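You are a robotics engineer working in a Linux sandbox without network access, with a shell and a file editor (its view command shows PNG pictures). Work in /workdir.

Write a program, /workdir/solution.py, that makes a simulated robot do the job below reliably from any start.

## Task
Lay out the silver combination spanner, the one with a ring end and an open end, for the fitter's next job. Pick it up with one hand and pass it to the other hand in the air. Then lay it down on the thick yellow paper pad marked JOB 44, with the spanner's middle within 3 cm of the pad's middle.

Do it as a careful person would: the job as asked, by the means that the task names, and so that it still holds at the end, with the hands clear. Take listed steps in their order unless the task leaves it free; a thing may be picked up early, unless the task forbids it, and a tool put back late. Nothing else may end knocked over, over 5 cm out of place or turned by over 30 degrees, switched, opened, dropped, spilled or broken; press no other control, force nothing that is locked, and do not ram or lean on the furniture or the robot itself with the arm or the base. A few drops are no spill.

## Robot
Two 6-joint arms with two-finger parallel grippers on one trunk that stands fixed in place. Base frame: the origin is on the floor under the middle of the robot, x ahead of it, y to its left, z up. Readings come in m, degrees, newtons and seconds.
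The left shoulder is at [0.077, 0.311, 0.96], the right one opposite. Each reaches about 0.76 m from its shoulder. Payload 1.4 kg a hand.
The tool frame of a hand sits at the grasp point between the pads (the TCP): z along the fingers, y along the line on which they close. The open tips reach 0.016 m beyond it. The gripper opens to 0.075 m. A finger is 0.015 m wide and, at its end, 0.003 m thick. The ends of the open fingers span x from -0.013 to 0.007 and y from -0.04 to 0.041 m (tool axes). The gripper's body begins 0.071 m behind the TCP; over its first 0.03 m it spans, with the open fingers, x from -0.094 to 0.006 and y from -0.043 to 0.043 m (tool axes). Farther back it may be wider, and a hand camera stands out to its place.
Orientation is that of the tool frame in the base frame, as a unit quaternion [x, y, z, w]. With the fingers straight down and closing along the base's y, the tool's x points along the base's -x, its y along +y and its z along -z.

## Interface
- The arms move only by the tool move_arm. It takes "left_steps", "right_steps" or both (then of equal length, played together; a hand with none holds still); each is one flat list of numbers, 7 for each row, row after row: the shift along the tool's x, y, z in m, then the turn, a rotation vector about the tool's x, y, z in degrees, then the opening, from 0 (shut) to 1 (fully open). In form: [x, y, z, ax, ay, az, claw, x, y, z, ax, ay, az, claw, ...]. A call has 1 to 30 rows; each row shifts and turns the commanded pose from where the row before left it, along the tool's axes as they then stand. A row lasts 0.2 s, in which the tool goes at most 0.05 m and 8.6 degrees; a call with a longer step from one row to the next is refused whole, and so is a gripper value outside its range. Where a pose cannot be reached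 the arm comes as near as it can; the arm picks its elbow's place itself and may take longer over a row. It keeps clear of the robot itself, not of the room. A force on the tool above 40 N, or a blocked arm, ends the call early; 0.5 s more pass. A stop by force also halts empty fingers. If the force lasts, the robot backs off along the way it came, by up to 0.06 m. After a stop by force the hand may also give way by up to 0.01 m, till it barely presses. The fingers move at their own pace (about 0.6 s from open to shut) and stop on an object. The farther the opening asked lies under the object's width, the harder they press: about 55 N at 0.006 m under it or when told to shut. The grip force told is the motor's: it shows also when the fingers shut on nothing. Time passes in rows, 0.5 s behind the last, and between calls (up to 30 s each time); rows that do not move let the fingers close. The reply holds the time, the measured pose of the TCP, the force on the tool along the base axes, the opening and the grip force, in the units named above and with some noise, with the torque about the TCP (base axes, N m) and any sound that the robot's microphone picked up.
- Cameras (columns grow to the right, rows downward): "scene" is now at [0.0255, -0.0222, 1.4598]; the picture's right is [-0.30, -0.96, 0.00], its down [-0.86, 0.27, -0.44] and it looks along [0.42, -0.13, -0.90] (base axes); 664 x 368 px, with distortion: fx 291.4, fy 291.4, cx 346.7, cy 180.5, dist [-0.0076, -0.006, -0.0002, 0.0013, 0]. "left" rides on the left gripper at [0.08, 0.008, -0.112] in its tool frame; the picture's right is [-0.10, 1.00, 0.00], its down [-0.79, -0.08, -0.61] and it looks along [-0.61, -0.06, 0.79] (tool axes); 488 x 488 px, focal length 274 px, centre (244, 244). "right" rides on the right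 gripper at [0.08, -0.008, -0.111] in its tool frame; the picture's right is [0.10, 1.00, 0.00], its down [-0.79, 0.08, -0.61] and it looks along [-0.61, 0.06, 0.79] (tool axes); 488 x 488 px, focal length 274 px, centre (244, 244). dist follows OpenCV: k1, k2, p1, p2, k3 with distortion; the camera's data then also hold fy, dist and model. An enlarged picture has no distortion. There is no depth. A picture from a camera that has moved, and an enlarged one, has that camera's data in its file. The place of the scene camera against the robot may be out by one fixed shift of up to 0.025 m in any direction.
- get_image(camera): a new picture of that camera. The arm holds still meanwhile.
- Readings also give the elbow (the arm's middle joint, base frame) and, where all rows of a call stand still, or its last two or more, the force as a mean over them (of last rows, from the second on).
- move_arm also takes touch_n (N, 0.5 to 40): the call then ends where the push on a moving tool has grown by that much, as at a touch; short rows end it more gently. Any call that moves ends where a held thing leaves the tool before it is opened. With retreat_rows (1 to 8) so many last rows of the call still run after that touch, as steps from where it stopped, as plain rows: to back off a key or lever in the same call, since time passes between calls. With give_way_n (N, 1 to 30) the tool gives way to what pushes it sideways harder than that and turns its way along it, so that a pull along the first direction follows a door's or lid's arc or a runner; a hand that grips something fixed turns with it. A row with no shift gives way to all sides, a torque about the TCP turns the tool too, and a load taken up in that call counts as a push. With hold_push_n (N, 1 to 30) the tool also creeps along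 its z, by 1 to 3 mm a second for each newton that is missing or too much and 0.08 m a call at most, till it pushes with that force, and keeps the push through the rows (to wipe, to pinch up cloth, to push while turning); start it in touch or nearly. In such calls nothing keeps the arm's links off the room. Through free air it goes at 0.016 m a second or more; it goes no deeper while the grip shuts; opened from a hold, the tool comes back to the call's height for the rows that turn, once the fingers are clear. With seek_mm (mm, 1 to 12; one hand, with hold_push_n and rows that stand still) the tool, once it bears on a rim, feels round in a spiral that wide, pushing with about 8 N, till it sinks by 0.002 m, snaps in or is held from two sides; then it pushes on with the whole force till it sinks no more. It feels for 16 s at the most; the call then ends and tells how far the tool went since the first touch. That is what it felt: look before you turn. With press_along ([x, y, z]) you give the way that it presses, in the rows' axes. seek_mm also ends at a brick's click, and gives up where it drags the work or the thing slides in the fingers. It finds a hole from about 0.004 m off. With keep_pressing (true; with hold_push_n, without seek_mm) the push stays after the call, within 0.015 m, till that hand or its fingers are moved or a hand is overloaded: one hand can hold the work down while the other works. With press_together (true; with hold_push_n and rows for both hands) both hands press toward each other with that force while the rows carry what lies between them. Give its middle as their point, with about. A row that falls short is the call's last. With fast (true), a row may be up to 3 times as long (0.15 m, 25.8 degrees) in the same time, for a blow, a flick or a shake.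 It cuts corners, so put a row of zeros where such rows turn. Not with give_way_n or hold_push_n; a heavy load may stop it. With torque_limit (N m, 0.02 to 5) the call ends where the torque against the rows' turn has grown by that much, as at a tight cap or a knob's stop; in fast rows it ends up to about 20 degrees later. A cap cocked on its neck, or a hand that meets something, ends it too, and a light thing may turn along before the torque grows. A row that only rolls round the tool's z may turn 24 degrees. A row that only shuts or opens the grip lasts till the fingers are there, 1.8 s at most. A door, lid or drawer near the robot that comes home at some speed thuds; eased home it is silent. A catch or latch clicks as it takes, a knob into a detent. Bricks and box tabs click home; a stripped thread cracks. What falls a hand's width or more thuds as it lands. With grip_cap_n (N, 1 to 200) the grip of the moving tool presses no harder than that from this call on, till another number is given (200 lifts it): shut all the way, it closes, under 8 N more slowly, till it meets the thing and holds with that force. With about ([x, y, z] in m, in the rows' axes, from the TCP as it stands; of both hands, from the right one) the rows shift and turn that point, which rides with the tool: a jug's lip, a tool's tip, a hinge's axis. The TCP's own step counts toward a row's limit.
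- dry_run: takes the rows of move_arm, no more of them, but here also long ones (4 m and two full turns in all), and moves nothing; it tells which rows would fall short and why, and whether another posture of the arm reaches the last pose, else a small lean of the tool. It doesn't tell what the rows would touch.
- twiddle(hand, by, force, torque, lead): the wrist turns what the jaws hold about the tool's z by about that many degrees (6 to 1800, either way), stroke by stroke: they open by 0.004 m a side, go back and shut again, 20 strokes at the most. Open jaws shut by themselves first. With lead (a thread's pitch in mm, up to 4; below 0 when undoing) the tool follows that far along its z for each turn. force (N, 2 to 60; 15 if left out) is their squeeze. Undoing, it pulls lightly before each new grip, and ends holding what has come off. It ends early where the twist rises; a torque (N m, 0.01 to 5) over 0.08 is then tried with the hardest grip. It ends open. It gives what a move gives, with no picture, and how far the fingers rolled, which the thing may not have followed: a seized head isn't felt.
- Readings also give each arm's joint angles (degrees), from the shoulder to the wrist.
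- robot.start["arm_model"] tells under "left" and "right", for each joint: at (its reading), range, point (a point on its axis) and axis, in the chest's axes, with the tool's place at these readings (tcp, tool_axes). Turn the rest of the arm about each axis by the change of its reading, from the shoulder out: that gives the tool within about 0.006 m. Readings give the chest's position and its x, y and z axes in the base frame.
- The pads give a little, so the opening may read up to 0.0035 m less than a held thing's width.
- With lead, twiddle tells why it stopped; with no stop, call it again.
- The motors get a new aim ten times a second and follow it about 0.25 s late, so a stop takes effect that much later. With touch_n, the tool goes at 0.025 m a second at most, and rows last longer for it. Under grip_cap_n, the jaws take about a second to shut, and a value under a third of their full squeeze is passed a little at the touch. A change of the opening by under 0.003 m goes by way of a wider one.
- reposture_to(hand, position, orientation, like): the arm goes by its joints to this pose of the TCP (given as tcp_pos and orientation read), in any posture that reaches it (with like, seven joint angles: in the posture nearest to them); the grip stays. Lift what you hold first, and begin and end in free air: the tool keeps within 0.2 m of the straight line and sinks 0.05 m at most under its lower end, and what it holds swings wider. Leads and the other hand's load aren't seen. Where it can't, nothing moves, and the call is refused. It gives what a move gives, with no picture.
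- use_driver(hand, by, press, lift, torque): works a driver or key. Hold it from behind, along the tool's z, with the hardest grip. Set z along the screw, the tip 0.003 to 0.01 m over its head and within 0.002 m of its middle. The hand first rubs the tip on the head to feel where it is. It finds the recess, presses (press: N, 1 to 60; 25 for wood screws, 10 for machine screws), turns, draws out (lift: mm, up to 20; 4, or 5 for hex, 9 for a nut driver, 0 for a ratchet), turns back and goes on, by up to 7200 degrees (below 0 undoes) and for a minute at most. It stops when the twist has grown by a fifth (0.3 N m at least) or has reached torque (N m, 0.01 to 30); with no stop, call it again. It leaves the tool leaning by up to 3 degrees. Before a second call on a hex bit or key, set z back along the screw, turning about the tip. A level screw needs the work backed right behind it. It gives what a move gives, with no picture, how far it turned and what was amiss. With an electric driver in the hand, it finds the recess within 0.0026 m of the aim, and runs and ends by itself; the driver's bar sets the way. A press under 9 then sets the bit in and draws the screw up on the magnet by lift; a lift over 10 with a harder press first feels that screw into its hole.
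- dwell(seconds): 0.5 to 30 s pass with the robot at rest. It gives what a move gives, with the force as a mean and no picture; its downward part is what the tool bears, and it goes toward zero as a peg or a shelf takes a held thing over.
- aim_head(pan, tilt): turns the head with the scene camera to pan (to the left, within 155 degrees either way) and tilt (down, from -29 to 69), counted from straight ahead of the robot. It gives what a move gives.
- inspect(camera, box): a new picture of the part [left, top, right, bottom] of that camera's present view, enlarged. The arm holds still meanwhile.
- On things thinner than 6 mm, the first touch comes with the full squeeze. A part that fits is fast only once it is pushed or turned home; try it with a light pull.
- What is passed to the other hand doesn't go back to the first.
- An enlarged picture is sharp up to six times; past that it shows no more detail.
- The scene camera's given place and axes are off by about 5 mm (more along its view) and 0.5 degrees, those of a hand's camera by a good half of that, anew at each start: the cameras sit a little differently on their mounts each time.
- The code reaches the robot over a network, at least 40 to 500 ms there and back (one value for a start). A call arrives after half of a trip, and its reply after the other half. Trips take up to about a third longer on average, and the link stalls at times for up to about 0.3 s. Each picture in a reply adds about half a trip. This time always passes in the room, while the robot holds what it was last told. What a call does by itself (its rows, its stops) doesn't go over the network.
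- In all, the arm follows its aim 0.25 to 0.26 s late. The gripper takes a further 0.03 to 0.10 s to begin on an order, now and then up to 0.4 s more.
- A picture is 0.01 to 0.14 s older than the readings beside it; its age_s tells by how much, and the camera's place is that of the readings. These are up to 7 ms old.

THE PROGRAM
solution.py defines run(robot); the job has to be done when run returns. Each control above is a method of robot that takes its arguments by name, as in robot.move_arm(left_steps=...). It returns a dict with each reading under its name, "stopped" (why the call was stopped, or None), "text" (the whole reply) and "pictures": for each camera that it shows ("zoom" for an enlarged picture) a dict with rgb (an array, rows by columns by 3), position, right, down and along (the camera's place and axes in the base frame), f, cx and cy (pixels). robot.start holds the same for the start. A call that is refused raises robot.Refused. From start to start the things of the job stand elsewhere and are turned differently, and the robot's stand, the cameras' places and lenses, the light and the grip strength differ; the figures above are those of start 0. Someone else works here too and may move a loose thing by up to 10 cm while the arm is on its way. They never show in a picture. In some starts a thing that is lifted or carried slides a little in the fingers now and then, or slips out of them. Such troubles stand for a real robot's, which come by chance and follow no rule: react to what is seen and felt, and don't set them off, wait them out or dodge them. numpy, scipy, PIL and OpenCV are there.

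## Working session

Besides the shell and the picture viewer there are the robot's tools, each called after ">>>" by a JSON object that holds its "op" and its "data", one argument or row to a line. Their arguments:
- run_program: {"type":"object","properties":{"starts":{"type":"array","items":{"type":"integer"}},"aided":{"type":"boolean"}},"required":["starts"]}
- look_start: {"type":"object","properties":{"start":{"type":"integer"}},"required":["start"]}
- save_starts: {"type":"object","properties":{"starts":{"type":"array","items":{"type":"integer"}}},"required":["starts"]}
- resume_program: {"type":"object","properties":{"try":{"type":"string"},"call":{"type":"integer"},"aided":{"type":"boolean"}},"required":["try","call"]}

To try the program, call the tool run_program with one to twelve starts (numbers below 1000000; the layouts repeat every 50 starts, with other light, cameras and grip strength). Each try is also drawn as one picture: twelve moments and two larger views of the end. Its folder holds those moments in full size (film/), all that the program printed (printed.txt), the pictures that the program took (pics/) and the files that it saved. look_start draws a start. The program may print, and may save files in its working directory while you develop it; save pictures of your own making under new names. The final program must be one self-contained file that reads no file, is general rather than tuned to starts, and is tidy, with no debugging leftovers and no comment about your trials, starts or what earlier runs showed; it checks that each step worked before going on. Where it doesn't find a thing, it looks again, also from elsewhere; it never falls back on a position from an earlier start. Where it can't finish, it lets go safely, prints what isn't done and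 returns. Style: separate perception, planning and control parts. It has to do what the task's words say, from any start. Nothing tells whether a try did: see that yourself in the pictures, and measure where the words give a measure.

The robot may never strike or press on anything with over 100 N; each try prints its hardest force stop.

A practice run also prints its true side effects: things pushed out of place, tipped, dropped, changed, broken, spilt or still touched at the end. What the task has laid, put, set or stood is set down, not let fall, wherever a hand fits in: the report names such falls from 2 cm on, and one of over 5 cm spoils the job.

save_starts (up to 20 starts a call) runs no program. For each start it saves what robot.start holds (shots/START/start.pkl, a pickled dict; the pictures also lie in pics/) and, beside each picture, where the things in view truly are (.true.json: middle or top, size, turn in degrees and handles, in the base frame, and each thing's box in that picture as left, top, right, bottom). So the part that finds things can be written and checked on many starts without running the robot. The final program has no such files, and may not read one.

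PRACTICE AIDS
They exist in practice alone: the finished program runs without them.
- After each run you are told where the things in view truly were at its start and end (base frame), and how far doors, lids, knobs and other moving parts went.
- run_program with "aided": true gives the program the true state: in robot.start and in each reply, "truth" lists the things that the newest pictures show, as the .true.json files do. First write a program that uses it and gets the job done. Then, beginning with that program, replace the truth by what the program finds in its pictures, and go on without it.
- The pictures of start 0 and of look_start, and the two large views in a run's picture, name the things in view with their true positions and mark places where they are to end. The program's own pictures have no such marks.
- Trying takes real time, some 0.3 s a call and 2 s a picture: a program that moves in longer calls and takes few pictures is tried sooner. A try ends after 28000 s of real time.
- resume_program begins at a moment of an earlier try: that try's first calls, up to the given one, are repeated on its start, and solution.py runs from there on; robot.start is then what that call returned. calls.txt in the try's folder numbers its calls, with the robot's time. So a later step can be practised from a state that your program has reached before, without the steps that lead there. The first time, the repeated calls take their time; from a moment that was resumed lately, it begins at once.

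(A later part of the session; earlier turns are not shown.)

```bash
cd /workdir && cat dev/src/c_planning.py
```

```text
# ======================================================================================================
# Planning
# ======================================================================================================

FINGER_CORNER = np.array([-0.003, 0.0, 0.016])      # the fingers' lowest point when the hand leans, in tool axes
BODY_CORNERS = np.array([[-0.094, -0.043, -0.071], [-0.094, 0.043, -0.071]])
HAND_CAMERA = np.array([0.08, 0.0, -0.112])
PARKED = {"left": Pose([0.27, 0.47, 0.98], FINGERS_DOWN), "right": Pose([0.27, -0.45, 0.98], FINGERS_DOWN)}
CARRY_HEIGHT = BLOCK_TOP + 0.045
LOOK_ABOVE, READY_ABOVE, TAKE_LOOK_ABOVE, HOVER_ABOVE, TOUCH_FROM = 0.085, 0.032, 0.055, 0.05, 0.023


class ArmModel:
    """An arm's kinematics: a turn about the vertical, three joints in an upright plane, wrist yaw and roll."""

    JOINTS = [0, 1, 3, 4, 5, 6]                     # the readings' third joint is rigid
    SQUARE = np.array([0.0, 0.0, 90.0, 90.0, 90.0, 0.0])

    def __init__(self, start, side):
        model = start["arm_model"][side]
        chest = Pose(start["chest position"], np.transpose(start["chest axes"]))
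        self.at, self.range = np.array(model["at"])[self.JOINTS], np.array(model["range"])[self.JOINTS]
        self.points = chest.at(model["point"])[self.JOINTS]
        self.axes = unit(np.array(model["axis"])[self.JOINTS] @ chest.R.T)
        self.tool = chest @ Pose(model["tcp"], Rotation.from_matrix(np.transpose(model["tool_axes"])).as_matrix())
        points, axes, tool = self.chain(self.SQUARE)
        wrist = np.r_[points[5, :2], points[4, 2]]
        self.signs = np.sign([axes[0, 2], axes[4, 0], axes[5, 2]])
        self.base, self.wrist = points[0], tool.inverse().at(wrist)
        self.shoulder, self.upper, self.fore, self.link = (
            complex(link[0], link[2]) for link in np.diff(np.vstack([points[:4], wrist]), axis=0))

    def chain(self, angles):
        """Each joint's point and axis, and the tool's pose."""
        moved, points, axes = Pose(np.zeros(3), np.eye(3)), [], []
        for point, axis, change in zip(self.points, self.axes, angles - self.at):
            points.append(moved.at(point))
            axes.append(moved.R @ axis)
            rotation = turn(axis, change)
            moved = moved @ Pose(point - rotation @ point, rotation)
        return np.array(points), np.array(axes), moved @ self.tool

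    def forward(self, angles):
        return self.chain(angles)[2]

    def inverse(self, tool):
        """The joint angles for a tool pose, limits aside, or None where the arm is too short."""
        wrist = tool.at(self.wrist) - self.base
        azimuth = np.arctan2(wrist[1], wrist[0])
        cos, sin = np.cos(azimuth), np.sin(azimuth)
        hand = np.array([[cos, sin, 0], [-sin, cos, 0], [0, 0, 1]]) @ tool.R @ FINGERS_DOWN
        pitch, roll = np.arctan2(hand[0, 2], hand[2, 2]), np.arctan2(hand[1, 0], hand[1, 1])
        yaw = -np.arcsin(np.clip(hand[1, 2], -1, 1))
        span = complex(np.hypot(*wrist[:2]), wrist[2]) - self.shoulder - self.link * np.exp(-1j * pitch)
        upper, fore = abs(self.upper), abs(self.fore)
        bend = (abs(span) ** 2 - upper ** 2 - fore ** 2) / (2 * upper * fore)
        if abs(bend) > 1:
            return None
        bend = np.arccos(bend)
        lift = np.angle(self.upper) - np.angle(span / (upper + fore * np.exp(-1j * bend)))
        elbow = bend + np.angle(self.fore / self.upper)
        return self.SQUARE + np.degrees([self.signs[0] * azimuth, lift, elbow, pitch - lift - elbow,
                                         self.signs[1] * yaw, self.signs[2] * roll])

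    def strain(self, *tools):
        """How awkward the worst of these poses is: 0 if easy, infinite at a joint's limit or a straight elbow."""
        worst = 0.0
        for tool in tools:
            angles = self.inverse(tool)
            if angles is None:
                return np.inf
            margin = np.minimum(angles - self.range[:, 0], self.range[:, 1] - angles).min()
            if margin < 2 or angles[2] < 22:
                return np.inf
            worst = max(worst, (max(8 - margin, 0) / 4) ** 2 + (max(40 - angles[2], 0) / 10) ** 2)
        return worst

    def toward_shoulder(self, point):
        return unit((self.base - point) * [1, 1, 0])


class Grasp:
    """A way to hold the spanner across its width, from above.

    place: where along the spanner; facing: 1 if the hand's camera is on the side of the open end, else -1;
    pitch: how far the fingers lean that way; roll: their lean about the spanner; depth: how far their tips
    reach under the spanner's middle plane; resting: whether the tips stop on what the spanner lies on.
    """

    def __init__(self, place, facing, pitch, roll, depth, resting=False):
        self.place, self.facing, self.pitch, self.roll = place, facing, pitch, roll
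        self.depth, self.resting = depth, resting
        self.width = {RING_AT: 0.0195, HEAD_AT: 0.0285}.get(place, 2 * np.interp(place, *SHANK.T) + 0.001)
        self.on_end = place in (RING_AT, HEAD_AT)
        self.opening = self.width + 0.022
        self.lean = turn(X, roll) @ np.diag([facing, facing, 1.0])
        self.attitude = self.lean @ np.diag([1.0, -1.0, -1.0]) @ turn(Y, pitch)

    def tool(self, spanner, above=0.0, place=None):
        """The tool's pose for this grasp, or so far above it (and over another place, if one is given)."""
        if place is None:
            place = self.place + (0.006 * self.facing if self.on_end and not self.resting else 0.0)
        tips = place * X + self.lean[:, 2] * (above - self.depth)
        return upright(spanner) @ Pose(tips - self.attitude @ FINGER_CORNER, self.attitude)

    def lookout(self, spanner, above):
        """The pose so far above the grasp from which the hand's camera sees the whole spanner."""
        return self.tool(spanner, above + self.depth, place=-self.facing * 0.0019 * (self.pitch - 16))

    def clears_end(self):
        """Whether the fingers' sloping backs stay off the spanner's end behind them."""
        room = self.facing * self.place + (0.069 if self.facing > 0 else 0.061)
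        rise = (0.004 if self.resting else self.depth + 0.003) + (0.0045 if self.facing > 0 else 0.0027)
        return self.on_end or room > rise * np.tan(np.radians(43 + self.pitch))


def upright(spanner):
    """The spanner's frame with z upward, whichever face lies on top."""
    return spanner if spanner.R[2, 2] > 0 else Pose(spanner.p, spanner.R * [1, -1, -1])


def tilt_of(spanner):
    return np.degrees(np.arcsin(spanner.R[2, 0]))


def steadied(spanner, least_tilt):
    """The pose without roll, and without a tilt that is small enough to be the camera's own."""
    along = spanner.R[:, 0] if abs(tilt_of(spanner)) > least_tilt else unit(spanner.R[:, 0] * [1, 1, 0])
    across = unit(np.cross(UP, along)) * np.sign(spanner.R[2, 2])
    return Pose(spanner.p, np.column_stack([along, across, np.cross(along, across)]))


def fouled(tool, opening, points):
    """How many of the points lie within the gripper or between its fingers."""
    x, y, z = tool.inverse().at(points).T
    back = FINGER_CORNER[2] - z
    return np.count_nonzero((back > -0.002) & (x < 0.011) & (x > -0.007 - 0.93 * np.minimum(back, 0.1))
                            & (np.abs(y) < opening / 2 + 0.006 + 0.25 * back))


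def lowness(tool, level):
    """A cost that grows as the gripper's body comes down toward this level."""
    return (max(level + 0.02 - tool.at(BODY_CORNERS)[:, 2].min(), 0) / 0.012) ** 2


def distance_from(spanner, points):
    """The least level distance between the spanner's axis and the points."""
    along, across = ((points - spanner.p)[:, :2] @ upright(spanner).R[:2, :2]).T
    return np.hypot(np.maximum(np.abs(along) - 0.08, 0), across).min(initial=np.inf)


def cheapest(options):
    """The choice of the cheapest (cost, choice) pair, or None if none is possible."""
    cost, choice = min(options, key=lambda option: option[0], default=(np.inf, None))
    return choice if np.isfinite(cost) else None


def plan_pick(model, spanner, cork, to_pass, failed, facings=(1, -1)):
    """Choose a grasp on the lying spanner: toward one end if it is to be passed on, else near its middle."""
    def options():
        for facing, place in itertools.product(facings, (RING_AT, HEAD_AT, *np.arange(-4, 5) * 0.01)):
            if to_pass and facing * place > -0.025:
                continue
            point = spanner.at(place * X)
            raised = point[2] > BENCH_TOP + 0.019
            on_cork = raised and np.linalg.norm((cork - point)[:, :2], axis=1).min(initial=np.inf) < 0.014
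            repeats = sum(abs(place - grasp.place) < 0.015 for grasp in failed)
            for pitch, roll in itertools.product((26, 20, 14), np.arange(-10, 11) * 2.5):
                grasp = Grasp(place, facing, pitch, roll, depth=0.012, resting=on_cork or not raised)
                cost = model.strain(grasp.tool(spanner), grasp.tool(spanner, READY_ABOVE))
                if np.isinf(cost) or not grasp.clears_end():
                    continue
                touching = grasp.tool(spanner, 0.008 if grasp.resting else 0.0)
                if not grasp.resting:
                    cost += (roll / 15) ** 2 + (0 if to_pass or not grasp.on_end else 2)
                elif grasp.on_end:
                    cost += (roll / 9) ** 2 + (2.5 if place == RING_AT else 3.5)
                else:
                    cost += (roll / (3 if on_cork else 5)) ** 2 + (2 if on_cork else 1)
                cost += 25 * (facing * place + 0.04 if to_pass and not grasp.on_end else 0 if to_pass else abs(place))
                cost += lowness(touching, BLOCK_TOP) + (26 - pitch) / 15 + 1.5 * repeats
                if not on_cork:
                    cost += 3 * np.sqrt(fouled(touching, grasp.opening, cork))
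                yield cost, grasp

    return cheapest(options())


def plan_look(model, spanner, grasp, above):
    """A reachable pose, as like the grasp's as may be, from which the hand's camera sees the whole spanner."""
    def options():
        for roll, inward in itertools.product(np.arange(-14, 15) * 2.5, (0, 0.02, 0.04, 0.06)):
            pose = Grasp(0.0, grasp.facing, grasp.pitch, roll, 0.0).lookout(spanner, above)
            pose = pose.shifted(inward * model.toward_shoulder(pose.p))
            yield model.strain(pose) + ((roll - grasp.roll) / 10) ** 2 + inward / 0.015, pose

    return cheapest(options())


def plan_take(spanner, giver, facing):
    """The taking hand's grasp: as near the middle as leaves room between the two hands' cameras."""
    def options():
        far_end = RING_AT if facing > 0 else HEAD_AT
        for place, pitch in itertools.product((*(-facing * np.arange(0, 9) * 0.005), far_end), (22, 26, 30)):
            grasp = Grasp(place, facing, pitch, 0.0, depth=0.012 if place == far_end else 0.01)
            gap = np.linalg.norm(grasp.tool(spanner).at(HAND_CAMERA) - giver.at(HAND_CAMERA))
            if grasp.clears_end():
                yield 30 * abs(place) + abs(pitch - 26) / 8 + (max(0.044 - gap, 0) / 0.005) ** 2, grasp

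    return cheapest(options())


def plan_offer(giver_model, taker_model, held, facing, depth, things):
    """The giving hand's pose for the pass: the spanner level over bare bench, about `depth` ahead of the robot,
    with its free end toward the taker. `held` is its pose in the giver's tool frame."""
    def options():
        for x, y, yaw, roll in itertools.product(depth - np.arange(3) * 0.015, np.arange(-7, 4) * 0.02,
                                                 (-90, -100, -80), (0, -4, 4, -8, 8)):
            spanner = Pose([x, y, CARRY_HEIGHT], turn(UP, yaw + 90 - 90 * facing) @ turn(X, roll))
            giver = spanner @ held.inverse()
            takes = [take.tool(spanner.stepped([0, 0, 0, 0, 0, astray])) for astray in (-4, 4)]
            cost = giver_model.strain(giver) + taker_model.strain(*takes, take.lookout(spanner, TAKE_LOOK_ABOVE))
            if np.isfinite(cost):
                crowding = max(0.03 - distance_from(spanner, things), 0) / 0.03
                yield cost + crowding + (roll / 6) ** 2 + abs(yaw + 90) / 40 + abs(y) * 3, giver

    level = Pose(np.zeros(3), np.eye(3))
    take = plan_take(level, held.inverse(), -facing)
    return cheapest(options())


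def landing(spanner):
    """Where the spanner's middle comes to rest when it is let go: if rolled, it slides off the lower finger."""
    across = unit(np.cross(UP, spanner.R[:, 0]))
    return spanner.p - 0.022 * across * (upright(spanner).R[:, 2] @ across)


def plan_lay(model, held, target, cork, prefer):
    """The tool's pose from which the spanner lands on `target`, with the fingertips at that height; yaw near `prefer`.

    Far out, the hand gains reach by rolling the spanner, tilting its free end down and stopping a little short.
    """
    ways = sorted(((roll / 12) ** 2 + (tilt / 5) ** 2 + (short / 0.007) ** 2, roll, tilt, short) for roll, tilt, short
                  in itertools.product(np.arange(-12, 13) * 4, (0, 5, 10), (0, 0.006, 0.012, 0.018)))
    best_cost, best = np.inf, None
    for awkwardness, roll, tilt, short in ways:
        if awkwardness > best_cost:
            break
        middle = target + short * model.toward_shoulder(target)
        attitude = turn(X, roll) @ turn(Y, tilt * np.sign(held.R[0, 0]))
        for yaw in np.arange(0, 360, 5):
            spanner = Pose(middle, turn(UP, yaw) @ attitude)
            spanner = spanner.shifted(middle - landing(spanner))
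            tool = spanner @ held.inverse()
            tool = tool.shifted(UP * (target[2] - tool.at(FINGER_CORNER + np.outer([1, -1], 0.008 * Y))[:, 2].min()))
            cost = awkwardness + model.strain(tool, tool.shifted(TOUCH_FROM * UP))
            if cost < best_cost:
                cost += abs((yaw - prefer + 180) % 360 - 180) / 60 + 4 * lowness(tool, PAD_TOP)
                cost += 3 * np.sqrt(fouled(tool, 0.04, cork)) + max(0.03 - distance_from(spanner, cork), 0) * 400
            if cost < best_cost:
                best_cost, best = cost, tool
    return best


def plan_rise(model, tool, height):
    """The pose so much higher, drawn in toward the shoulder as far as the arm's reach demands."""
    poses = ((inward, tool.shifted(height * UP + inward * model.toward_shoulder(tool.p)))
             for inward in np.arange(0, 17) * 0.005)
    return cheapest((model.strain(pose) + inward / 0.02, pose) for inward, pose in poses)


def straight_path(start, end, stride):
    """Poses along the straight line, at most `stride` and 6 degrees apart."""
    step = start.step_to(end)
    count = int(max(np.linalg.norm(step[:3]) / stride, np.linalg.norm(step[3:]) / 6)) + 1
    return [start.stepped(step * share) for share in np.arange(1, count + 1) / count]


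def joint_path(model, start, first, end, stride):
    """Poses along an even turn of the joints from the angles `first`, never sagging under the straight line."""
    last, poses = model.inverse(end), [start]
    for share in np.linspace(0, 1, 11)[1:-1]:
        pose = model.forward(first + (last - first) * share)
        poses.append(pose.shifted(UP * max(start.p[2] + (end.p[2] - start.p[2]) * share - pose.p[2], 0)))
    poses.append(end)
    steps = np.array([a.step_to(b) for a, b in zip(poses, poses[1:])])
    rows = np.r_[0, np.cumsum(np.maximum(np.linalg.norm(steps[:, :3], axis=1) / stride,
                                         np.linalg.norm(steps[:, 3:], axis=1) / 6) + 1e-6)]
    marks = np.interp(np.linspace(0, rows[-1], int(rows[-1]) + 2)[1:-1], rows, np.arange(len(poses)))
    return [poses[int(mark)].stepped(steps[int(mark)] * (mark % 1)) for mark in marks] + [end]
```

```bash
cd /workdir && cat dev/src/d_control.py
```

```text
# ======================================================================================================
# Control
# ======================================================================================================

FULL_OPENING = 0.075
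WORK_AREA = (np.array([0.58, -0.04, BENCH_TOP + 0.02]), (0.25, 0.40))       # its middle, and half its extent
AIMED_WITHIN, ACCEPTED_WITHIN = 0.021, 0.027                                # spanner's middle from the pad's


class Setback(Exception):
    """A step did not work out; the job goes on from how things now stand."""


def required(plan, what):
    if plan is None:
        raise Setback(what)
    return plan


class Link:
    """The robot, with its newest readings and the poses that its arms were last told to take."""

    def __init__(self, robot):
        self.robot, self.readings = robot, robot.start
        self.commands = {}
        self.take_up_poses()

    def pose(self, side):
        return Pose(self.readings[side + "_tcp_pos"],
                    Rotation.from_quat(self.readings[side + "_orientation"]).as_matrix())

    def take_up_poses(self):
        self.commands = {side: self.pose(side) for side in PARKED}

    def call(self, name, **arguments):
        try:
            reply = getattr(self.robot, name)(**arguments)
        except self.robot.Refused as refusal:
            raise Setback(f"{name} was refused: {refusal}") from refusal
        if "left_tcp_pos" in reply:
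            self.readings = reply
        return reply

    def play(self, side, poses, openings):
        """Take one hand through the poses with these finger openings."""
        for first in range(0, len(poses), 30):
            way = [self.commands[side], *poses[first:first + 30]]
            rows = [np.r_[a.step_to(b), min(opening / FULL_OPENING, 1)]
                    for a, b, opening in zip(way, way[1:], openings[first:])]
            reply = self.call("move_arm", **{side + "_steps": np.ravel(rows).tolist()})
            self.commands[side] = way[-1]
            if reply["stopped"] or "out of reach" in reply["text"]:
                self.take_up_poses()
                raise Setback(f"the {side} arm's move ended early: {reply['stopped'] or 'out of reach'}")


class Arm:
    """One arm. While it holds the spanner, `held` is the spanner's pose in its tool frame."""

    def __init__(self, link, side):
        self.link, self.side = link, side
        self.model = ArmModel(link.readings, side)
        self.opening = FULL_OPENING
        self.grasp = self.held = None

    @property
    def pose(self):
        return self.link.pose(self.side)

    @property
    def command(self):
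        return self.link.commands[self.side]

    @property
    def width(self):
        return self.link.readings[self.side + "_grip_width"]

    def holds(self):
        return self.held is not None and self.width > 0.003

    def follow(self, poses, opening):
        self.opening = self.opening if opening is None else opening
        self.link.play(self.side, [*poses, poses[-1]], [self.opening] * (len(poses) + 1))

    def line_to(self, pose, stride=0.015, opening=None):
        self.follow(straight_path(self.command, pose, stride), opening)

    def swing_to(self, pose, stride=0.03, opening=None):
        angles = self.model.inverse(self.command)
        if angles is None:
            angles = np.array(self.link.readings[self.side + "_joint angles"])[ArmModel.JOINTS]
        self.follow(joint_path(self.model, self.command, angles, pose, stride), opening)

    def lead_to(self, pose, stride=0.008):
        """Go on to a pose nearby, commanding as far beyond it as the soft joints now trail behind."""
        lead = self.pose.step_to(self.command)
        lead *= np.repeat([min(limit / (np.linalg.norm(part) + 1e-9), 1)
                           for limit, part in ((0.016, lead[:3]), (2.5, lead[3:]))], 3)
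        led = pose.stepped(lead)
        self.line_to(led if np.isfinite(self.model.strain(led)) else pose, stride)

    def settle_at(self, pose):
        """Come down to a pose in free air, and correct until the readings show the tool there."""
        way = self.command.p - pose.p
        self.line_to(pose.shifted(unit(way) * min(0.016, np.linalg.norm(way))), 0.01)
        for _ in range(4):
            self.lead_to(pose)
            if np.linalg.norm(self.pose.p - pose.p) < 0.0025:
                break

    def touch_down(self, pose):
        """Line up over a pose that lies just under a surface, then sink straight onto that surface."""
        self.swing_to(pose.shifted((TOUCH_FROM + 0.008) * UP), 0.012)
        self.lead_to(pose.shifted(TOUCH_FROM * UP))
        self.line_to(self.command.shifted((pose.p[2] - self.pose.p[2]) * UP), 0.008)

    def rise(self, height, opening=None):
        self.line_to(required(plan_rise(self.model, self.command, height), f"the {self.side} arm can't rise"),
                     0.012, opening)

    def shut_on(self, grasp):
        """Close the fingers, slowly until they have met the spanner."""
        openings = [*np.arange(self.opening - 0.005, max(grasp.width - 0.006, 0.004), -0.005), 0.0, 0.0]
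        self.opening = 0.0
        self.link.play(self.side, [self.command] * len(openings), openings)

    def take_hold(self, grasp, spanner):
        self.grasp, self.held = grasp, self.pose.inverse() @ upright(spanner)

    def open_by(self, gap):
        self.grasp = self.held = None
        self.follow([self.command], self.width + gap)

    def park(self):
        """Let go, rise from the bench and move out of the scene camera's way."""
        if np.linalg.norm(self.command.p - PARKED[self.side].p) < 0.03:
            return
        if self.opening == 0:
            self.open_by(0.015)
        if self.command.p[2] < CARRY_HEIGHT + 0.02:
            self.rise(CARRY_HEIGHT + 0.035 - self.command.p[2])
        self.swing_to(PARKED[self.side], opening=FULL_OPENING)

    def look(self):
        """The view from the hand's camera; it also shows whether the held spanner has slid in the fingers."""
        picture = self.link.call("get_image", camera=self.side)["pictures"][self.side]
        screens = gripper_screens(self.pose, self.width)
        if self.holds():
            tracked = track_spanner(View(picture, screens), self.pose @ self.held)
            self.held = self.pose.inverse() @ tracked if tracked else self.held
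            screens.append(spanner_screen(self.pose @ self.held))
        return View(picture, screens)


class Head:
    """The scene camera. Its place is known only roughly, so it guides the hands and compares places."""

    def __init__(self, link):
        self.link, self.pan, self.camera = link, None, None

    def look(self, centre, radius, pan=0):
        """An enlarged view that reaches `radius` to each side of a point."""
        if pan != self.pan:
            self.link.call("aim_head", pan=pan, tilt=52)
            self.pan, self.camera = pan, View(self.link.call("get_image", camera="scene")["pictures"]["scene"])
        size = np.array(self.camera.clear.shape[::-1])
        half = size / size[0] * self.camera.focal[0] * radius / ((centre - self.camera.eye) @ self.camera.axes[2])
        middle = np.clip(self.camera.project(centre), half, size - half)
        box = np.r_[middle - half, middle + half].astype(int).tolist()
        return View(self.link.call("inspect", camera="scene", box=box)["pictures"]["zoom"])

    def survey(self):
        """Search the work area, from more than one way if need be; give the spanner's pose, the pad's and the cork."""
        centre, reach = WORK_AREA
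        spanner = pad = cork = None
        for pan in (0, 20, -20):
            view = self.look(centre, 0.46, pan)
            cork = find_cork(view, centre, reach) if cork is None else cork
            pad = pad or self.pad_in(view)
            spanner = spanner or self.spanner_in(view)
            if spanner and pad:
                break
        return spanner, pad, cork

    def pad_in(self, view):
        sighting = find_pad(view, *WORK_AREA)
        return sighting.pose if sighting and sighting.whole else None

    def spanner_in(self, view):
        top = TopView(view, *WORK_AREA, cell=0.0018)
        for candidate in spanner_candidates(top, np.arange(0, 360, 3), top.centre[2] + np.array([-0.03, 0, 0.03]), 3):
            candidate = Pose(view.slide(candidate.p, top.centre[2]), candidate.R)
            sighting = find_spanner(self.look(candidate.p, 0.2, self.pan), candidate, shift=0.015, swing=8, rise=0.04)
            if sighting and sighting.whole:
                return sighting.pose
        return None


class Job:
    """Pick with the left hand, pass to the right, lay down, check. Each round starts from what the hands hold."""

    ROUNDS = 30

    def __init__(self, robot):
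        link = Link(robot)
        self.left, self.right, self.head = Arm(link, "left"), Arm(link, "right"), Head(link)
        self.pad = self.cork = self.pass_depth = None
        self.failed_grasps = []
        self.passed = self.laid = False

    def work(self):
        for _ in range(self.ROUNDS):
            try:
                if self.right.holds():
                    self.release_giver()
                    self.lay_on_pad()
                elif self.left.holds():
                    self.pass_over()
                elif self.check_or_pick():
                    return True
            except Setback as setback:
                print(f"Setback: {setback}.")
        return False

    def check_or_pick(self):
        """With both hands clear, see how things lie. True if the job is done; else pick the spanner up."""
        self.right.park()
        self.left.park()
        spanner, pad, self.cork = self.head.survey()
        required(spanner, "the spanner is not to be seen")
        self.pad = required(pad, "the pad is not to be seen")
        if self.laid:
            off = np.linalg.norm((self.head.camera.slide(spanner.p, pad.p[2] + 0.003) - pad.p)[:2])
            print(f"The spanner's middle lies {off * 100:.1f} cm from the pad's.")
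            if off < ACCEPTED_WITHIN:
                return True
        self.pass_depth = self.pass_depth or min(spanner.p[0], 0.55)
        height = np.clip(spanner.p[2] - pad.p[2] + PAD_TOP, BENCH_TOP + 0.004, BLOCK_TOP + 0.002)
        self.pick(self.right if self.passed else self.left, steadied(Pose([*spanner.p[:2], height], spanner.R), 90))
        return False

    def pick(self, arm, spanner):
        def choose(facings=(1, -1)):
            return required(plan_pick(arm.model, spanner, self.cork, arm is self.left, self.failed_grasps, facings),
                            f"the {arm.side} hand can't reach the spanner")

        grasp = choose()
        for _ in range(4):
            arm.swing_to(required(plan_look(arm.model, spanner, grasp, LOOK_ABOVE), "no place to look from"),
                         opening=FULL_OPENING)
            view = arm.look()
            sighting = required(find_spanner(view, spanner, shift=0.05, swing=16, rise=0.025),
                                "the spanner is no longer where it was")
            spanner, facing = steadied(sighting.pose, 7), grasp.facing
            self.cork = find_cork(view, spanner.p, (0.16, 0.16))
            grasp = choose()
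            if sighting.whole and grasp.facing == facing:
                break
        else:
            raise Setback("the hand's camera doesn't show the whole spanner")
        arm.swing_to(grasp.tool(spanner, READY_ABOVE), 0.015, grasp.opening)
        spanner = required(track_spanner(arm.look(), spanner), "the spanner is not under the hand")
        self.laid = False
        (arm.touch_down if grasp.resting else arm.settle_at)(grasp.tool(spanner))
        arm.shut_on(grasp)
        if abs(arm.width - grasp.width + 0.001) > 0.0045:
            self.failed_grasps.append(grasp)
            raise Setback(f"the {arm.side} fingers shut to {arm.width * 1000:.0f} mm, not on the spanner")
        arm.take_hold(grasp, spanner)
        arm.rise(max(CARRY_HEIGHT - spanner.p[2], 0.03) + (0.008 if grasp.resting else 0.0))
        if not arm.holds():
            raise Setback("the spanner slipped out as it was lifted")

    def offer(self):
        giver = self.left
        things = np.vstack([self.cork, self.pad.at([[x, y, 0] for x in np.linspace(-1, 1, 7) * PAD_HALF[0]
                                                    for y in np.linspace(-1, 1, 5) * PAD_HALF[1]])])
        giver.swing_to(required(plan_offer(giver.model, self.right.model, giver.held, giver.grasp.facing,
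                                           self.pass_depth, things), "no place to pass the spanner"), 0.015)

    def pass_over(self):
        giver, taker = self.left, self.right
        taker.park()
        self.offer()
        for attempt in range(5):
            spanner = giver.pose @ giver.held
            grasp = plan_take(spanner, giver.pose, -giver.grasp.facing)
            lookout = required(plan_look(taker.model, spanner, grasp, TAKE_LOOK_ABOVE), "no place to look from")
            if attempt == 0:
                taker.swing_to(lookout.shifted(0.07 * taker.model.toward_shoulder(lookout.p) + 0.015 * UP))
            taker.line_to(lookout, opening=FULL_OPENING)
            sighting = required(find_spanner(taker.look(), spanner, shift=0.025, swing=16, rise=0.03),
                                "the right hand's camera doesn't show the spanner")
            seen = steadied(sighting.pose, 5)
            giver.take_hold(giver.grasp, seen)
            if not sighting.whole:
                continue
            grasp = plan_take(seen, giver.pose, grasp.facing)
            if attempt < 2 and (abs(tilt_of(seen)) > 9 or taker.model.strain(grasp.tool(seen)) > 1.5):
                taker.rise(0.03)
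                self.offer()
            elif self.take(grasp, seen):
                return
        raise Setback("the right hand got no hold on the spanner")

    def take(self, grasp, spanner):
        """Grip the offered spanner. The width that the fingers meet tells if they went too deep or not deep enough."""
        taker = self.right
        taker.line_to(grasp.tool(spanner, 0.035), opening=grasp.opening + 0.006)
        for _ in range(3):
            taker.settle_at(grasp.tool(spanner))
            taker.shut_on(grasp)
            excess = taker.width - grasp.width
            if -0.0035 < excess < 0.005:
                taker.take_hold(grasp, spanner)
                return True
            taker.follow([taker.command], grasp.opening + 0.006)
            taker.line_to(grasp.tool(spanner, 0.025))
            if not self.left.holds():
                raise Setback("the spanner slipped out of the left hand")
            spanner = spanner.shifted(UP * (0.005 if excess > 0 else -0.005))
        return False

    def release_giver(self):
        giver = self.left
        if giver.opening == 0 and not self.passed:
            away = -unit(giver.pose.R[:, 0] * [1, 1, 0])
            giver.open_by(0.02)
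            self.passed, self.failed_grasps = self.right.holds(), []
            giver.line_to(giver.command.shifted(0.025 * UP + 0.04 * away + 0.01 * giver.model.toward_shoulder(giver.pose.p)))
        giver.park()
        if not self.right.holds():
            raise Setback("the spanner slipped out of the right hand")

    def lay_on_pad(self):
        arm = self.right
        target = np.r_[self.pad.p[:2], PAD_TOP]
        for _ in range(5):
            arm.swing_to(required(plan_rise(arm.model, self.laying_pose(target), HOVER_ABOVE), "can't hover"), 0.015)
            aimed_at, sighting = target, find_pad(arm.look(), target, (0.2, 0.2)) or self.search_pad(target)
            self.pad = sighting.pose
            target = np.r_[self.pad.p[:2], np.clip(self.pad.p[2], PAD_TOP - 0.015, PAD_TOP + 0.02)]
            if not sighting.whole or np.linalg.norm(target - aimed_at) > 0.04:
                continue
            arm.touch_down(self.laying_pose(target))
            sighting = find_pad(arm.look(), target, (0.2, 0.2))
            if sighting and np.linalg.norm((sighting.pose.p - landing(arm.pose @ arm.held))[:2]) < AIMED_WITHIN:
                self.let_go(arm)
                return
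            arm.rise(HOVER_ABOVE)
        raise Setback("the spanner could not be brought over the pad")

    def laying_pose(self, surface):
        arm = self.right
        yaw = bearing((arm.pose @ arm.held).R[:, 0])
        return required(plan_lay(arm.model, arm.held, surface - 0.004 * UP, self.cork, yaw), "the pad is out of reach")

    def search_pad(self, around):
        """The pad has gone from under the hand: look with the head, and with the hand from places round about."""
        arm = self.right
        for offset in (-0.1 * Y, 0.12 * Y, 0.2 * Y):
            sighting = find_pad(self.head.look(WORK_AREA[0], 0.46), *WORK_AREA)
            if sighting is None:
                tool = self.laying_pose(np.array([self.pass_depth, around[1], PAD_TOP]) + offset)
                arm.swing_to(required(plan_rise(arm.model, tool, HOVER_ABOVE + 0.03), "no place to look from"), 0.015)
                sighting = find_pad(arm.look(), around, (0.25, 0.25))
            if sighting:
                sighting.whole = False
                return sighting
        raise Setback("the pad is not to be seen")

    def let_go(self, arm):
        if not arm.holds():
            raise Setback("the spanner slipped out before it was down")
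        arm.open_by(0.012)
        self.laid = True
        arm.park()

    def wind_up(self):
        """Set down what a hand still holds, clear both hands and tell what is left undone."""
        for arm in (self.right, self.left):
            try:
                if arm.holds() and not (arm is self.right and self.left.holds()):
                    below = (arm.pose @ arm.held).p[2] - BENCH_TOP
                    arm.touch_down(arm.pose.shifted(-below * UP))
                arm.park()
            except Setback as setback:
                print(f"Setback: {setback}.")
        print("Not done: the spanner " + ("is not known to lie on the middle of the pad." if self.passed else
                                          "has not been passed to the other hand, nor laid on the pad."))


def run(robot):
    job = Job(robot)
    if job.work():
        print("Done: the spanner was passed from the left hand to the right and lies on the pad.")
    else:
        job.wind_up()
```

```bash
cd /workdir && cat dev/src/z_dev.py dev/replay.py dev/mont.py dev/t5.py
```

```text
# ---- development recorder
import pickle, builtins, traceback, time as _time
np.set_printoptions(precision=3,suppress=True,linewidth=200)
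_out=open('out.txt','w')
def log(*a): builtins.print(*a,file=_out,flush=True)
def print(*a):
    builtins.print(*a); log('>>>',*a)
_S={'truth':{}, 'n':0,'t':0}
def _T(name):
    t=_S['truth'].get(name)
    return '' if not t else ' | true %s y%.0f t%s'%(np.array(t['centre']),t.get('yaw',0),t.get('tilt'))
def _P(p): return 'None' if p is None else '%s y%.1f t%.1f up%.2f'%(p.p,bearing(p.R[:,0]),tilt_of(p),p.R[2,2])
def _F(d): return ' '.join('%s%.2f'%(k[0],v) for k,v in d.items())
class Recorder:
    def __init__(s,robot):
        s._r=robot; s.start=robot.start; s.Refused=robot.Refused; s.calls=[('start',{},robot.start)]
    def __getattr__(s,name):
        def f(**k):
            r=getattr(s._r,name)(**k); s.calls.append((name,k,r)); n=len(s.calls)-1
            if r.get('truth'):
                tr=r['truth']; tr=tr['things'] if isinstance(tr,dict) else tr
                _S['truth']={t['name']:t for t in tr}
            if name=='move_arm':
                side='left' if 'left_steps' in k else 'right'
                log('#%d t%.1f %s rows%d'%(n,r['time'],side,len(k[side+'_steps'])//7),np.array(r[side+'_tcp_pos']),'w%.4f'%r[side+'_grip_width'],'F',np.round(r[side+'_wrist_force']),np.round(r[side+'_joint angles']),r['stopped'] or '',r.get('sound') or '')
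            else: log('#%d'%n,name,k)
            return r
        return f
def _wrap(name,fmt):
    fn=globals()[name]
    def w(*a,**k):
        t0=_time.process_time(); r=fn(*a,**k); log('   ',name,fmt(r,a),'(%.1fs)'%(_time.process_time()-t0)); return r
    globals()[name]=w
_sig=lambda r: 'None' if r is None else _P(r.pose)+' whole%d shown %s sup %s'%(r.whole,_F(r.shown),_F(r.support))
_G=lambda g,a: 'None' if g is None else 'place %.3f f%d p%d r%.1f rest%d'%(g.place,g.facing,g.pitch,g.roll,g.resting)
_wrap('find_spanner',lambda r,a:_sig(r)+_T('spanner'))
_wrap('track_spanner',lambda r,a:_P(r)+_T('spanner'))
_wrap('find_pad',lambda r,a:_sig(r)+_T('job card pad'))
_wrap('plan_pick',_G); _wrap('plan_take',_G)
_wrap('plan_offer',lambda r,a:'None' if r is None else _P(r@a[2]))
_wrap('plan_lay',lambda r,a:'None' if r is None else _P(r@a[1])+' tcp %s'%r.p)
_run=run
def run(robot):
    rec=Recorder(robot)
    try: _run(rec)
    except Exception: builtins.print(traceback.format_exc()[-1200:]); log(traceback.format_exc())
    finally: pickle.dump(rec.calls,open('calls.pkl','wb'))
"""offline helpers on recorded calls"""
import pickle,glob,sys,time
exec(''.join(open('/workdir/dev/src/'+f).read() for f in ('a_geometry.py','b_perception.py','c_planning.py','d_control.py')))
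np.set_printoptions(precision=3,suppress=True,linewidth=200)
def P(p): return 'None' if p is None else '%s y%.1f t%.1f'%(p.p,bearing(p.R[:,0]),tilt_of(p))
def F(d): return ' '.join('%s%.2f'%(k[0],v) for k,v in d.items())
def SIG(r): return 'None' if r is None else P(r.pose)+' whole%d shown %s sup %s'%(r.whole,F(r.shown),F(r.support))
def views(run):
    c=pickle.load(open(run+'/calls.pkl','rb')); rd=c[0][2]
    for n,(name,k,r) in enumerate(c):
        if name=='move_arm': rd=r
        if name in('get_image','inspect'):
            tr=r.get('truth') or []; tr=tr['things'] if isinstance(tr,dict) else tr
            cam=k['camera']; pic=r['pictures']['zoom' if name=='inspect' else cam]
            yield n,('zoom' if name=='inspect' else cam),pic,rd,{t['name']:t for t in tr}
def pose(rd,side): return Pose(rd[side+'_tcp_pos'],Rotation.from_quat(rd[side+'_orientation']).as_matrix())
import sys,pickle,numpy as np,cv2
from PIL import Image
def mont(ims,out,cols=3,h=488,labels=None):
    o=[]
    for i,im in enumerate(ims):
        s=min(h/im.shape[0],h/im.shape[1]); im=cv2.resize(im,None,fx=s,fy=s,interpolation=cv2.INTER_AREA if s<1 else cv2.INTER_CUBIC)
        c=np.zeros((h,h,3),np.uint8); c[:im.shape[0],:im.shape[1]]=im[:h,:h]
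        if labels: cv2.putText(c,str(labels[i]),(4,h-8),0,0.55,(255,255,0),1,cv2.LINE_AA)
        o.append(c)
    while len(o)%cols: o.append(np.zeros_like(o[0]))
    Image.fromarray(np.vstack([np.hstack(o[i:i+cols]) for i in range(0,len(o),cols)])).save(out)
if __name__=='__main__':
    P=pickle.load(open(sys.argv[1]+'/pics.pkl','rb')); ix=[int(a) for a in sys.argv[2:]]
    mont([P[i]['pic']['rgb'] for i in ix],'/workdir/dev/v.png',labels=['%d %s'%(i,P[i]['tag']) for i in ix],cols=3 if len(ix)!=4 else 2)
import pickle,time
exec(''.join(open('/workdir/dev/src/'+f).read() for f in ('a_geometry.py','b_perception.py','c_planning.py','d_control.py')))
np.set_printoptions(precision=3,suppress=True,linewidth=200)
st=pickle.load(open('/workdir/shots/0/start.pkl','rb'))
L,R=ArmModel(st,'left'),ArmModel(st,'right')
def G(g): return g and 'place %.3f f%d p%d r%.1f rest%d'%(g.place,g.facing,g.pitch,g.roll,g.resting)
def block(x,y): return np.array([[x+a,y+b,0.79] for a in np.arange(-.03,.031,.004) for b in np.arange(-.054,.055,.004)])
if __name__=='__main__':
  for x in (.53,.58,.63):
    for y in (.05,.1,.15):
        t0=time.time(); sp=Pose([x,y,.792],turn(UP,-90)); cork=block(x,y)
        g=plan_pick(L,sp,cork,True,[]); t=g.tool(sp); lk=plan_look(L,sp,g,LOOK_ABOVE)
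        held=t.inverse()@sp; of=plan_offer(L,R,held,g.facing,min(x,.55),cork); s2=of@held; tk=plan_take(s2,of,-g.facing)
        print(x,y,G(g),L.inverse(t).round(),'look',L.inverse(lk).round(),'corner',t.at(BODY_CORNERS)[:,2].min().round(3),'rise',plan_rise(L,t,.043).p-t.p,'%.1fs'%(time.time()-t0))
        print('      offer',s2.p,round(bearing(s2.R[:,0])),s2.R[2,1].round(2),L.inverse(of).round(),'take',G(tk),R.inverse(tk.tool(s2)).round(),np.linalg.norm(tk.tool(s2).at(HAND_CAMERA)-of.at(HAND_CAMERA)).round(3))
  held=tk.tool(s2).inverse()@s2
  for p in ([.42,-.29],[.42,0],[.55,-.15],[.7,-.29],[.7,0],[.671,-.022],[.74,-.05],[.74,0],[.78,-.2],[.65,.08],[.4,-.38]):
    t0=time.time(); t=plan_lay(R,held,np.array([*p,.768]),np.zeros((0,3)),-90)
    if t is None: print(p,None); continue
    s=t@held; print(p,s.p,round(bearing(s.R[:,0])),np.degrees(np.arcsin(s.R[2,1])).round(),R.inverse(t).round(),plan_rise(R,t,.05).p-t.p,t.at(BODY_CORNERS)[:,2].min().round(3),'%.1fs'%(time.time()-t0))
```

```bash
cd /workdir && cut -c1-230 runs/014_start26/out.txt | head -90; ls runs/014_start26 runs/014_start26/film
```

```text
#1 t3.2 right rows13 [ 0.272 -0.452  0.979] w0.0749 F [ 3. -0.  1.] [-31.   5.   0.  99.  75.  90. -30.]  
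#2 aim_head {'pan': 0, 'tilt': 52}
#3 get_image {'camera': 'scene'}
#4 inspect {'camera': 'scene', 'box': [210, 101, 506, 265]}
    find_pad [ 0.646 -0.074  0.774] y41.5 t1.0 up1.00 whole1 shown f1.00 l1.00 r1.00 t1.00 sup f1.00 l1.00 r1.00 t1.00 (0.9s)
#5 inspect {'camera': 'scene', 'box': [227, 145, 355, 215]}
    find_spanner [0.575 0.163 0.801] y-87.6 t-4.0 up1.00 whole1 shown h1.00 r1.00 s1.00 sup h0.83 r0.94 s0.76 (0.9s)
    plan_pick place -0.077 f1 p26 r0.0 rest0 (0.1s)
#6 t19.1 left rows18 [0.569 0.188 0.896] w0.0753 F [-11.   0.  -1.] [ 0. 56.  0. 48. 71. 65. 93.]  
#7 get_image {'camera': 'left'}
    find_spanner [0.577 0.142 0.793] y-90.6 t-3.0 up1.00 whole1 shown h1.00 r1.00 s1.00 sup h0.85 r0.91 s1.00 (1.8s)
    plan_pick place -0.077 f1 p26 r2.5 rest0 (0.1s)
#8 t22.5 left rows6 [0.576 0.216 0.833] w0.0411 F [-1. -1.  1.] [-3. 66.  0. 45. 68. 64. 86.]  
#9 get_image {'camera': 'left'}
    track_spanner [0.579 0.145 0.793] y-90.8 t-0.0 up1.00 (0.3s)
#10 t24.1 left rows3 [0.578 0.218 0.818] w0.0411 F [-3. -1.  0.] [-3. 67.  0. 45. 66. 64. 86.]  
#11 t25.4 left rows4 [0.579 0.221 0.797] w0.0411 F [-2. -2.  1.] [-4. 70.  0. 44. 65. 64. 85.]  
#12 t27.6 left rows7 [0.581 0.221 0.797] w0.0184 F [-0.  0.  1.] [-4. 70.  0. 44. 65. 64. 85.]  
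#13 t29.1 left rows5 [0.575 0.221 0.82 ] w0.0184 F [ 1. -1. -3.] [-4. 70.  0. 40. 72. 64. 85.]  
    plan_take place 0.010 f-1 p26 r0.0 rest0 (0.0s)
    plan_offer [ 0.535 -0.04   0.835] y-90.0 t0.0 up1.00 (0.1s)
#14 t32.9 left rows14 [0.535 0.037 0.832] w0.0000 F [0. 1. 0.] [ 18.  56.   0.  64.  50.  66. 109.] stopped in row 14 (left hand): the held thing left the tool; the commanded pose is now the measured one 
>>> Setback: the left arm's move ended early: stopped in row 14 (left hand): the held thing left the tool; the commanded pose is now the measured one.
#15 t34.0 left rows2 [0.535 0.037 0.832] w0.0150 F [-0. -0.  0.] [ 18.  56.   0.  64.  50.  66. 109.]  
#16 t35.6 left rows5 [0.533 0.038 0.86 ] w0.0150 F [-0.  0. -2.] [ 18.  54.   0.  60.  56.  66. 109.]  
#17 t40.1 left rows20 [0.273 0.47  0.978] w0.0751 F [3. 1. 1.] [-34.   8.   0.  97.  76.  90. -34.]  
#18 inspect {'camera': 'scene', 'box': [210, 101, 506, 265]}
    find_pad [ 0.646 -0.074  0.774] y41.5 t1.0 up1.00 whole1 shown f1.00 l1.00 r1.00 t1.00 sup f1.00 l1.00 r1.00 t1.00 (0.8s)
#19 inspect {'camera': 'scene', 'box': [272, 157, 404, 230]}
    find_spanner [0.539 0.02  0.78 ] y-84.7 t-6.2 up0.99 whole1 shown h1.00 r1.00 s1.00 sup h0.76 r0.88 s0.72 (0.7s)
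    plan_pick place -0.030 f1 p26 r0.0 rest1 (0.1s)
#20 t54.2 left rows19 [0.538 0.047 0.879] w0.0751 F [-7.  2.  0.] [ 17.  54.   0.  57.  61.  65. 114.]  
#21 get_image {'camera': 'left'}
    find_spanner [0.548 0.002 0.765] y-88.4 t-3.2 up1.00 whole1 shown h1.00 r1.00 s1.00 sup h0.88 r0.81 s1.00 (1.6s)
    plan_pick place -0.030 f1 p14 r0.0 rest1 (0.1s)
#22 t58.0 left rows7 [0.548 0.034 0.806] w0.0331 F [-8.  2.  0.] [ 21.  66.   0.  47.  62.  77. 113.]  
#23 get_image {'camera': 'left'}
    track_spanner [0.549 0.002 0.765] y-88.7 t-0.0 up1.00 (0.3s)
#24 t59.4 left rows2 [0.549 0.034 0.805] w0.0331 F [-6.  2.  0.] [ 21.  66.   0.  46.  62.  77. 113.]  
#25 t60.5 left rows3 [0.55  0.033 0.795] w0.0331 F [ 5. -1.  0.] [ 21.  68.   0.  45.  61.  77. 112.]  
#26 t62.1 left rows5 [0.55  0.033 0.777] w0.0331 F [3. 0. 5.] [ 21.  69.   0.  47.  58.  77. 112.]  
#27 t64.4 left rows7 [0.548 0.032 0.776] w0.0123 F [-9.  4.  4.] [ 21.  70.   0.  46.  59.  77. 112.]  
#28 t67.0 left rows8 [0.544 0.036 0.826] w0.0000 F [ 0. -0.  0.] [ 21.  68.   0.  38.  71.  77. 112.] stopped in row 8 (left hand): the held thing left the tool; the commanded pose is now the measured one 
>>> Setback: the left arm's move ended early: stopped in row 8 (left hand): the held thing left the tool; the commanded pose is now the measured one.
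#29 t68.1 left rows2 [0.544 0.036 0.826] w0.0152 F [ 1.  0. -2.] [ 21.  68.   0.  38.  71.  77. 112.]  
#30 t69.7 left rows5 [0.535 0.041 0.861] w0.0152 F [ 4. -2. -1.] [ 20.  64.   0.  38.  76.  77. 112.]  
#31 t74.2 left rows20 [0.273 0.469 0.98 ] w0.0748 F [4. 0. 1.] [-34.   8.   0.  96.  76.  90. -33.]  
#32 inspect {'camera': 'scene', 'box': [210, 101, 506, 265]}
    find_pad [ 0.646 -0.074  0.774] y41.5 t1.0 up1.00 whole1 shown f1.00 l1.00 r1.00 t1.00 sup f1.00 l1.00 r1.00 t1.00 (0.9s)
#33 inspect {'camera': 'scene', 'box': [270, 159, 403, 233]}
    find_spanner [0.53  0.026 0.779] y-85.8 t-6.2 up0.99 whole1 shown h1.00 r1.00 s1.00 sup h0.75 r0.91 s0.73 (0.9s)
    plan_pick place -0.040 f1 p20 r2.5 rest1 (0.1s)
#34 t89.5 left rows20 [0.532 0.038 0.878] w0.0748 F [-7.  3. -0.] [ 19.  56.   0.  51.  67.  71. 115.]  
#35 get_image {'camera': 'left'}
    find_spanner [0.538 0.007 0.764] y-89.3 t-5.0 up1.00 whole1 shown h1.00 r1.00 s1.00 sup h0.85 r0.92 s1.00 (1.9s)
    plan_pick place -0.030 f1 p14 r0.0 rest1 (0.1s)
#36 t93.4 left rows6 [0.54  0.038 0.81 ] w0.0334 F [-2.  1.  1.] [ 20.  62.   0.  53.  59.  76. 112.]  
#37 get_image {'camera': 'left'}
    track_spanner [0.539 0.007 0.764] y-89.6 t-0.0 up1.00 (0.3s)
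#38 t94.8 left rows2 [0.539 0.038 0.805] w0.0334 F [-7.  2.  0.] [ 20.  63.   0.  53.  59.  76. 112.]  
#39 t95.9 left rows3 [0.541 0.037 0.796] w0.0334 F [ 0. -0.  1.] [ 20.  64.   0.  52.  58.  77. 112.]  
#40 t97.5 left rows5 [0.542 0.037 0.777] w0.0337 F [2. 0. 4.] [ 20.  66.   0.  53.  56.  77. 112.]  
#41 t99.8 left rows7 [0.538 0.037 0.776] w0.0124 F [-7.  3.  4.] [ 20.  66.   0.  53.  56.  76. 111.]  
#42 t102.0 left rows8 [0.534 0.041 0.826] w0.0124 F [-2.  1. -4.] [ 20.  64.   0.  46.  68.  77. 111.]  
    plan_take place 0.000 f-1 p22 r0.0 rest0 (0.0s)
    plan_offer [ 0.55  -0.02   0.835] y-90.0 t0.0 up1.00 (0.1s)
#43 t103.5 left rows4 [0.547 0.011 0.848] w0.0124 F [-6.  3. -1.] [ 23.  64.   0.  41.  67.  78. 113.]  
    plan_take place 0.000 f-1 p22 r0.0 rest0 (0.0s)
#44 t107.4 right rows17 [ 0.48  -0.069  0.924] w0.0749 F [-5. -2. -1.] [ 17.  34.   0.  80.  56.  70. 108.]  
#45 t109.2 right rows6 [ 0.544 -0.036  0.911] w0.0749 F [-9. -3. -2.] [ 19.  54.   0.  49.  65.  70. 110.]  
#46 get_image {'camera': 'right'}
    find_spanner None (1.6s)
>>> Setback: the right hand's camera doesn't show the spanner.
#47 t115.3 right rows19 [ 0.273 -0.452  0.98 ] w0.0749 F [ 4. -2.  2.] [-31.   6.   0.  99.  76.  90. -30.]  
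    plan_take place 0.000 f-1 p22 r0.0 rest0 (0.0s)
    plan_offer [ 0.55  -0.02   0.835] y-90.0 t0.0 up1.00 (0.3s)
#48 t116.5 left rows2 [0.547 0.011 0.848] w0.0124 F [-5.  3. -1.] [ 23.  64.   0.  41.  67.  78. 113.]  
    plan_take place 0.000 f-1 p22 r0.0 rest0 (0.0s)
#49 t120.5 right rows17 [ 0.481 -0.069  0.924] w0.0749 F [ 1. -0.  2.] [ 17.  34.   0.  80.  56.  70. 109.]  
#50 t122.3 right rows6 [ 0.544 -0.035  0.912] w0.0749 F [-7. -2. -0.] [ 19.  53.   0.  50.  65.  70. 110.]  
#51 get_image {'camera': 'right'}
    find_spanner None (2.4s)
>>> Setback: the right hand's camera doesn't show the spanner.
#52 t129.2 right rows19 [ 0.273 -0.45   0.98 ] w0.0749 F [ 4. -2.  2.] [-30.   6.   0.  99.  76.  90. -30.]  
    plan_take place 0.000 f-1 p22 r0.0 rest0 (0.0s)
    plan_offer [ 0.55  -0.02   0.835] y-90.0 t0.0 up1.00 (0.2s)
#53 t130.4 left rows2 [0.547 0.011 0.848] w0.0124 F [-4.  2. -0.] [ 23.  64.   0.  40.  67.  78. 113.]  
    plan_take place 0.000 f-1 p22 r0.0 rest0 (0.0s)
#54 t134.4 right rows17 [ 0.479 -0.07   0.924] w0.0749 F [-4. -1.  0.] [ 17.  34.   0.  80.  56.  70. 108.]  
#55 t136.3 right rows6 [ 0.545 -0.036  0.912] w0.0749 F [10.  3.  2.] [ 19.  54.   0.  49.  66.  70. 110.]  
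runs/014_start26:
calls.pkl
calls.txt
film
film.png
out.txt
pics
printed.txt
solution.py

runs/014_start26/film:
00_0s.png
01_25s.png
02_49s.png
03_70s.png
04_100s.png
05_122s.png
06_155s.png
07_196s.png
08_249s.png
09_314s.png
10_373s.png
11_458s.png
```

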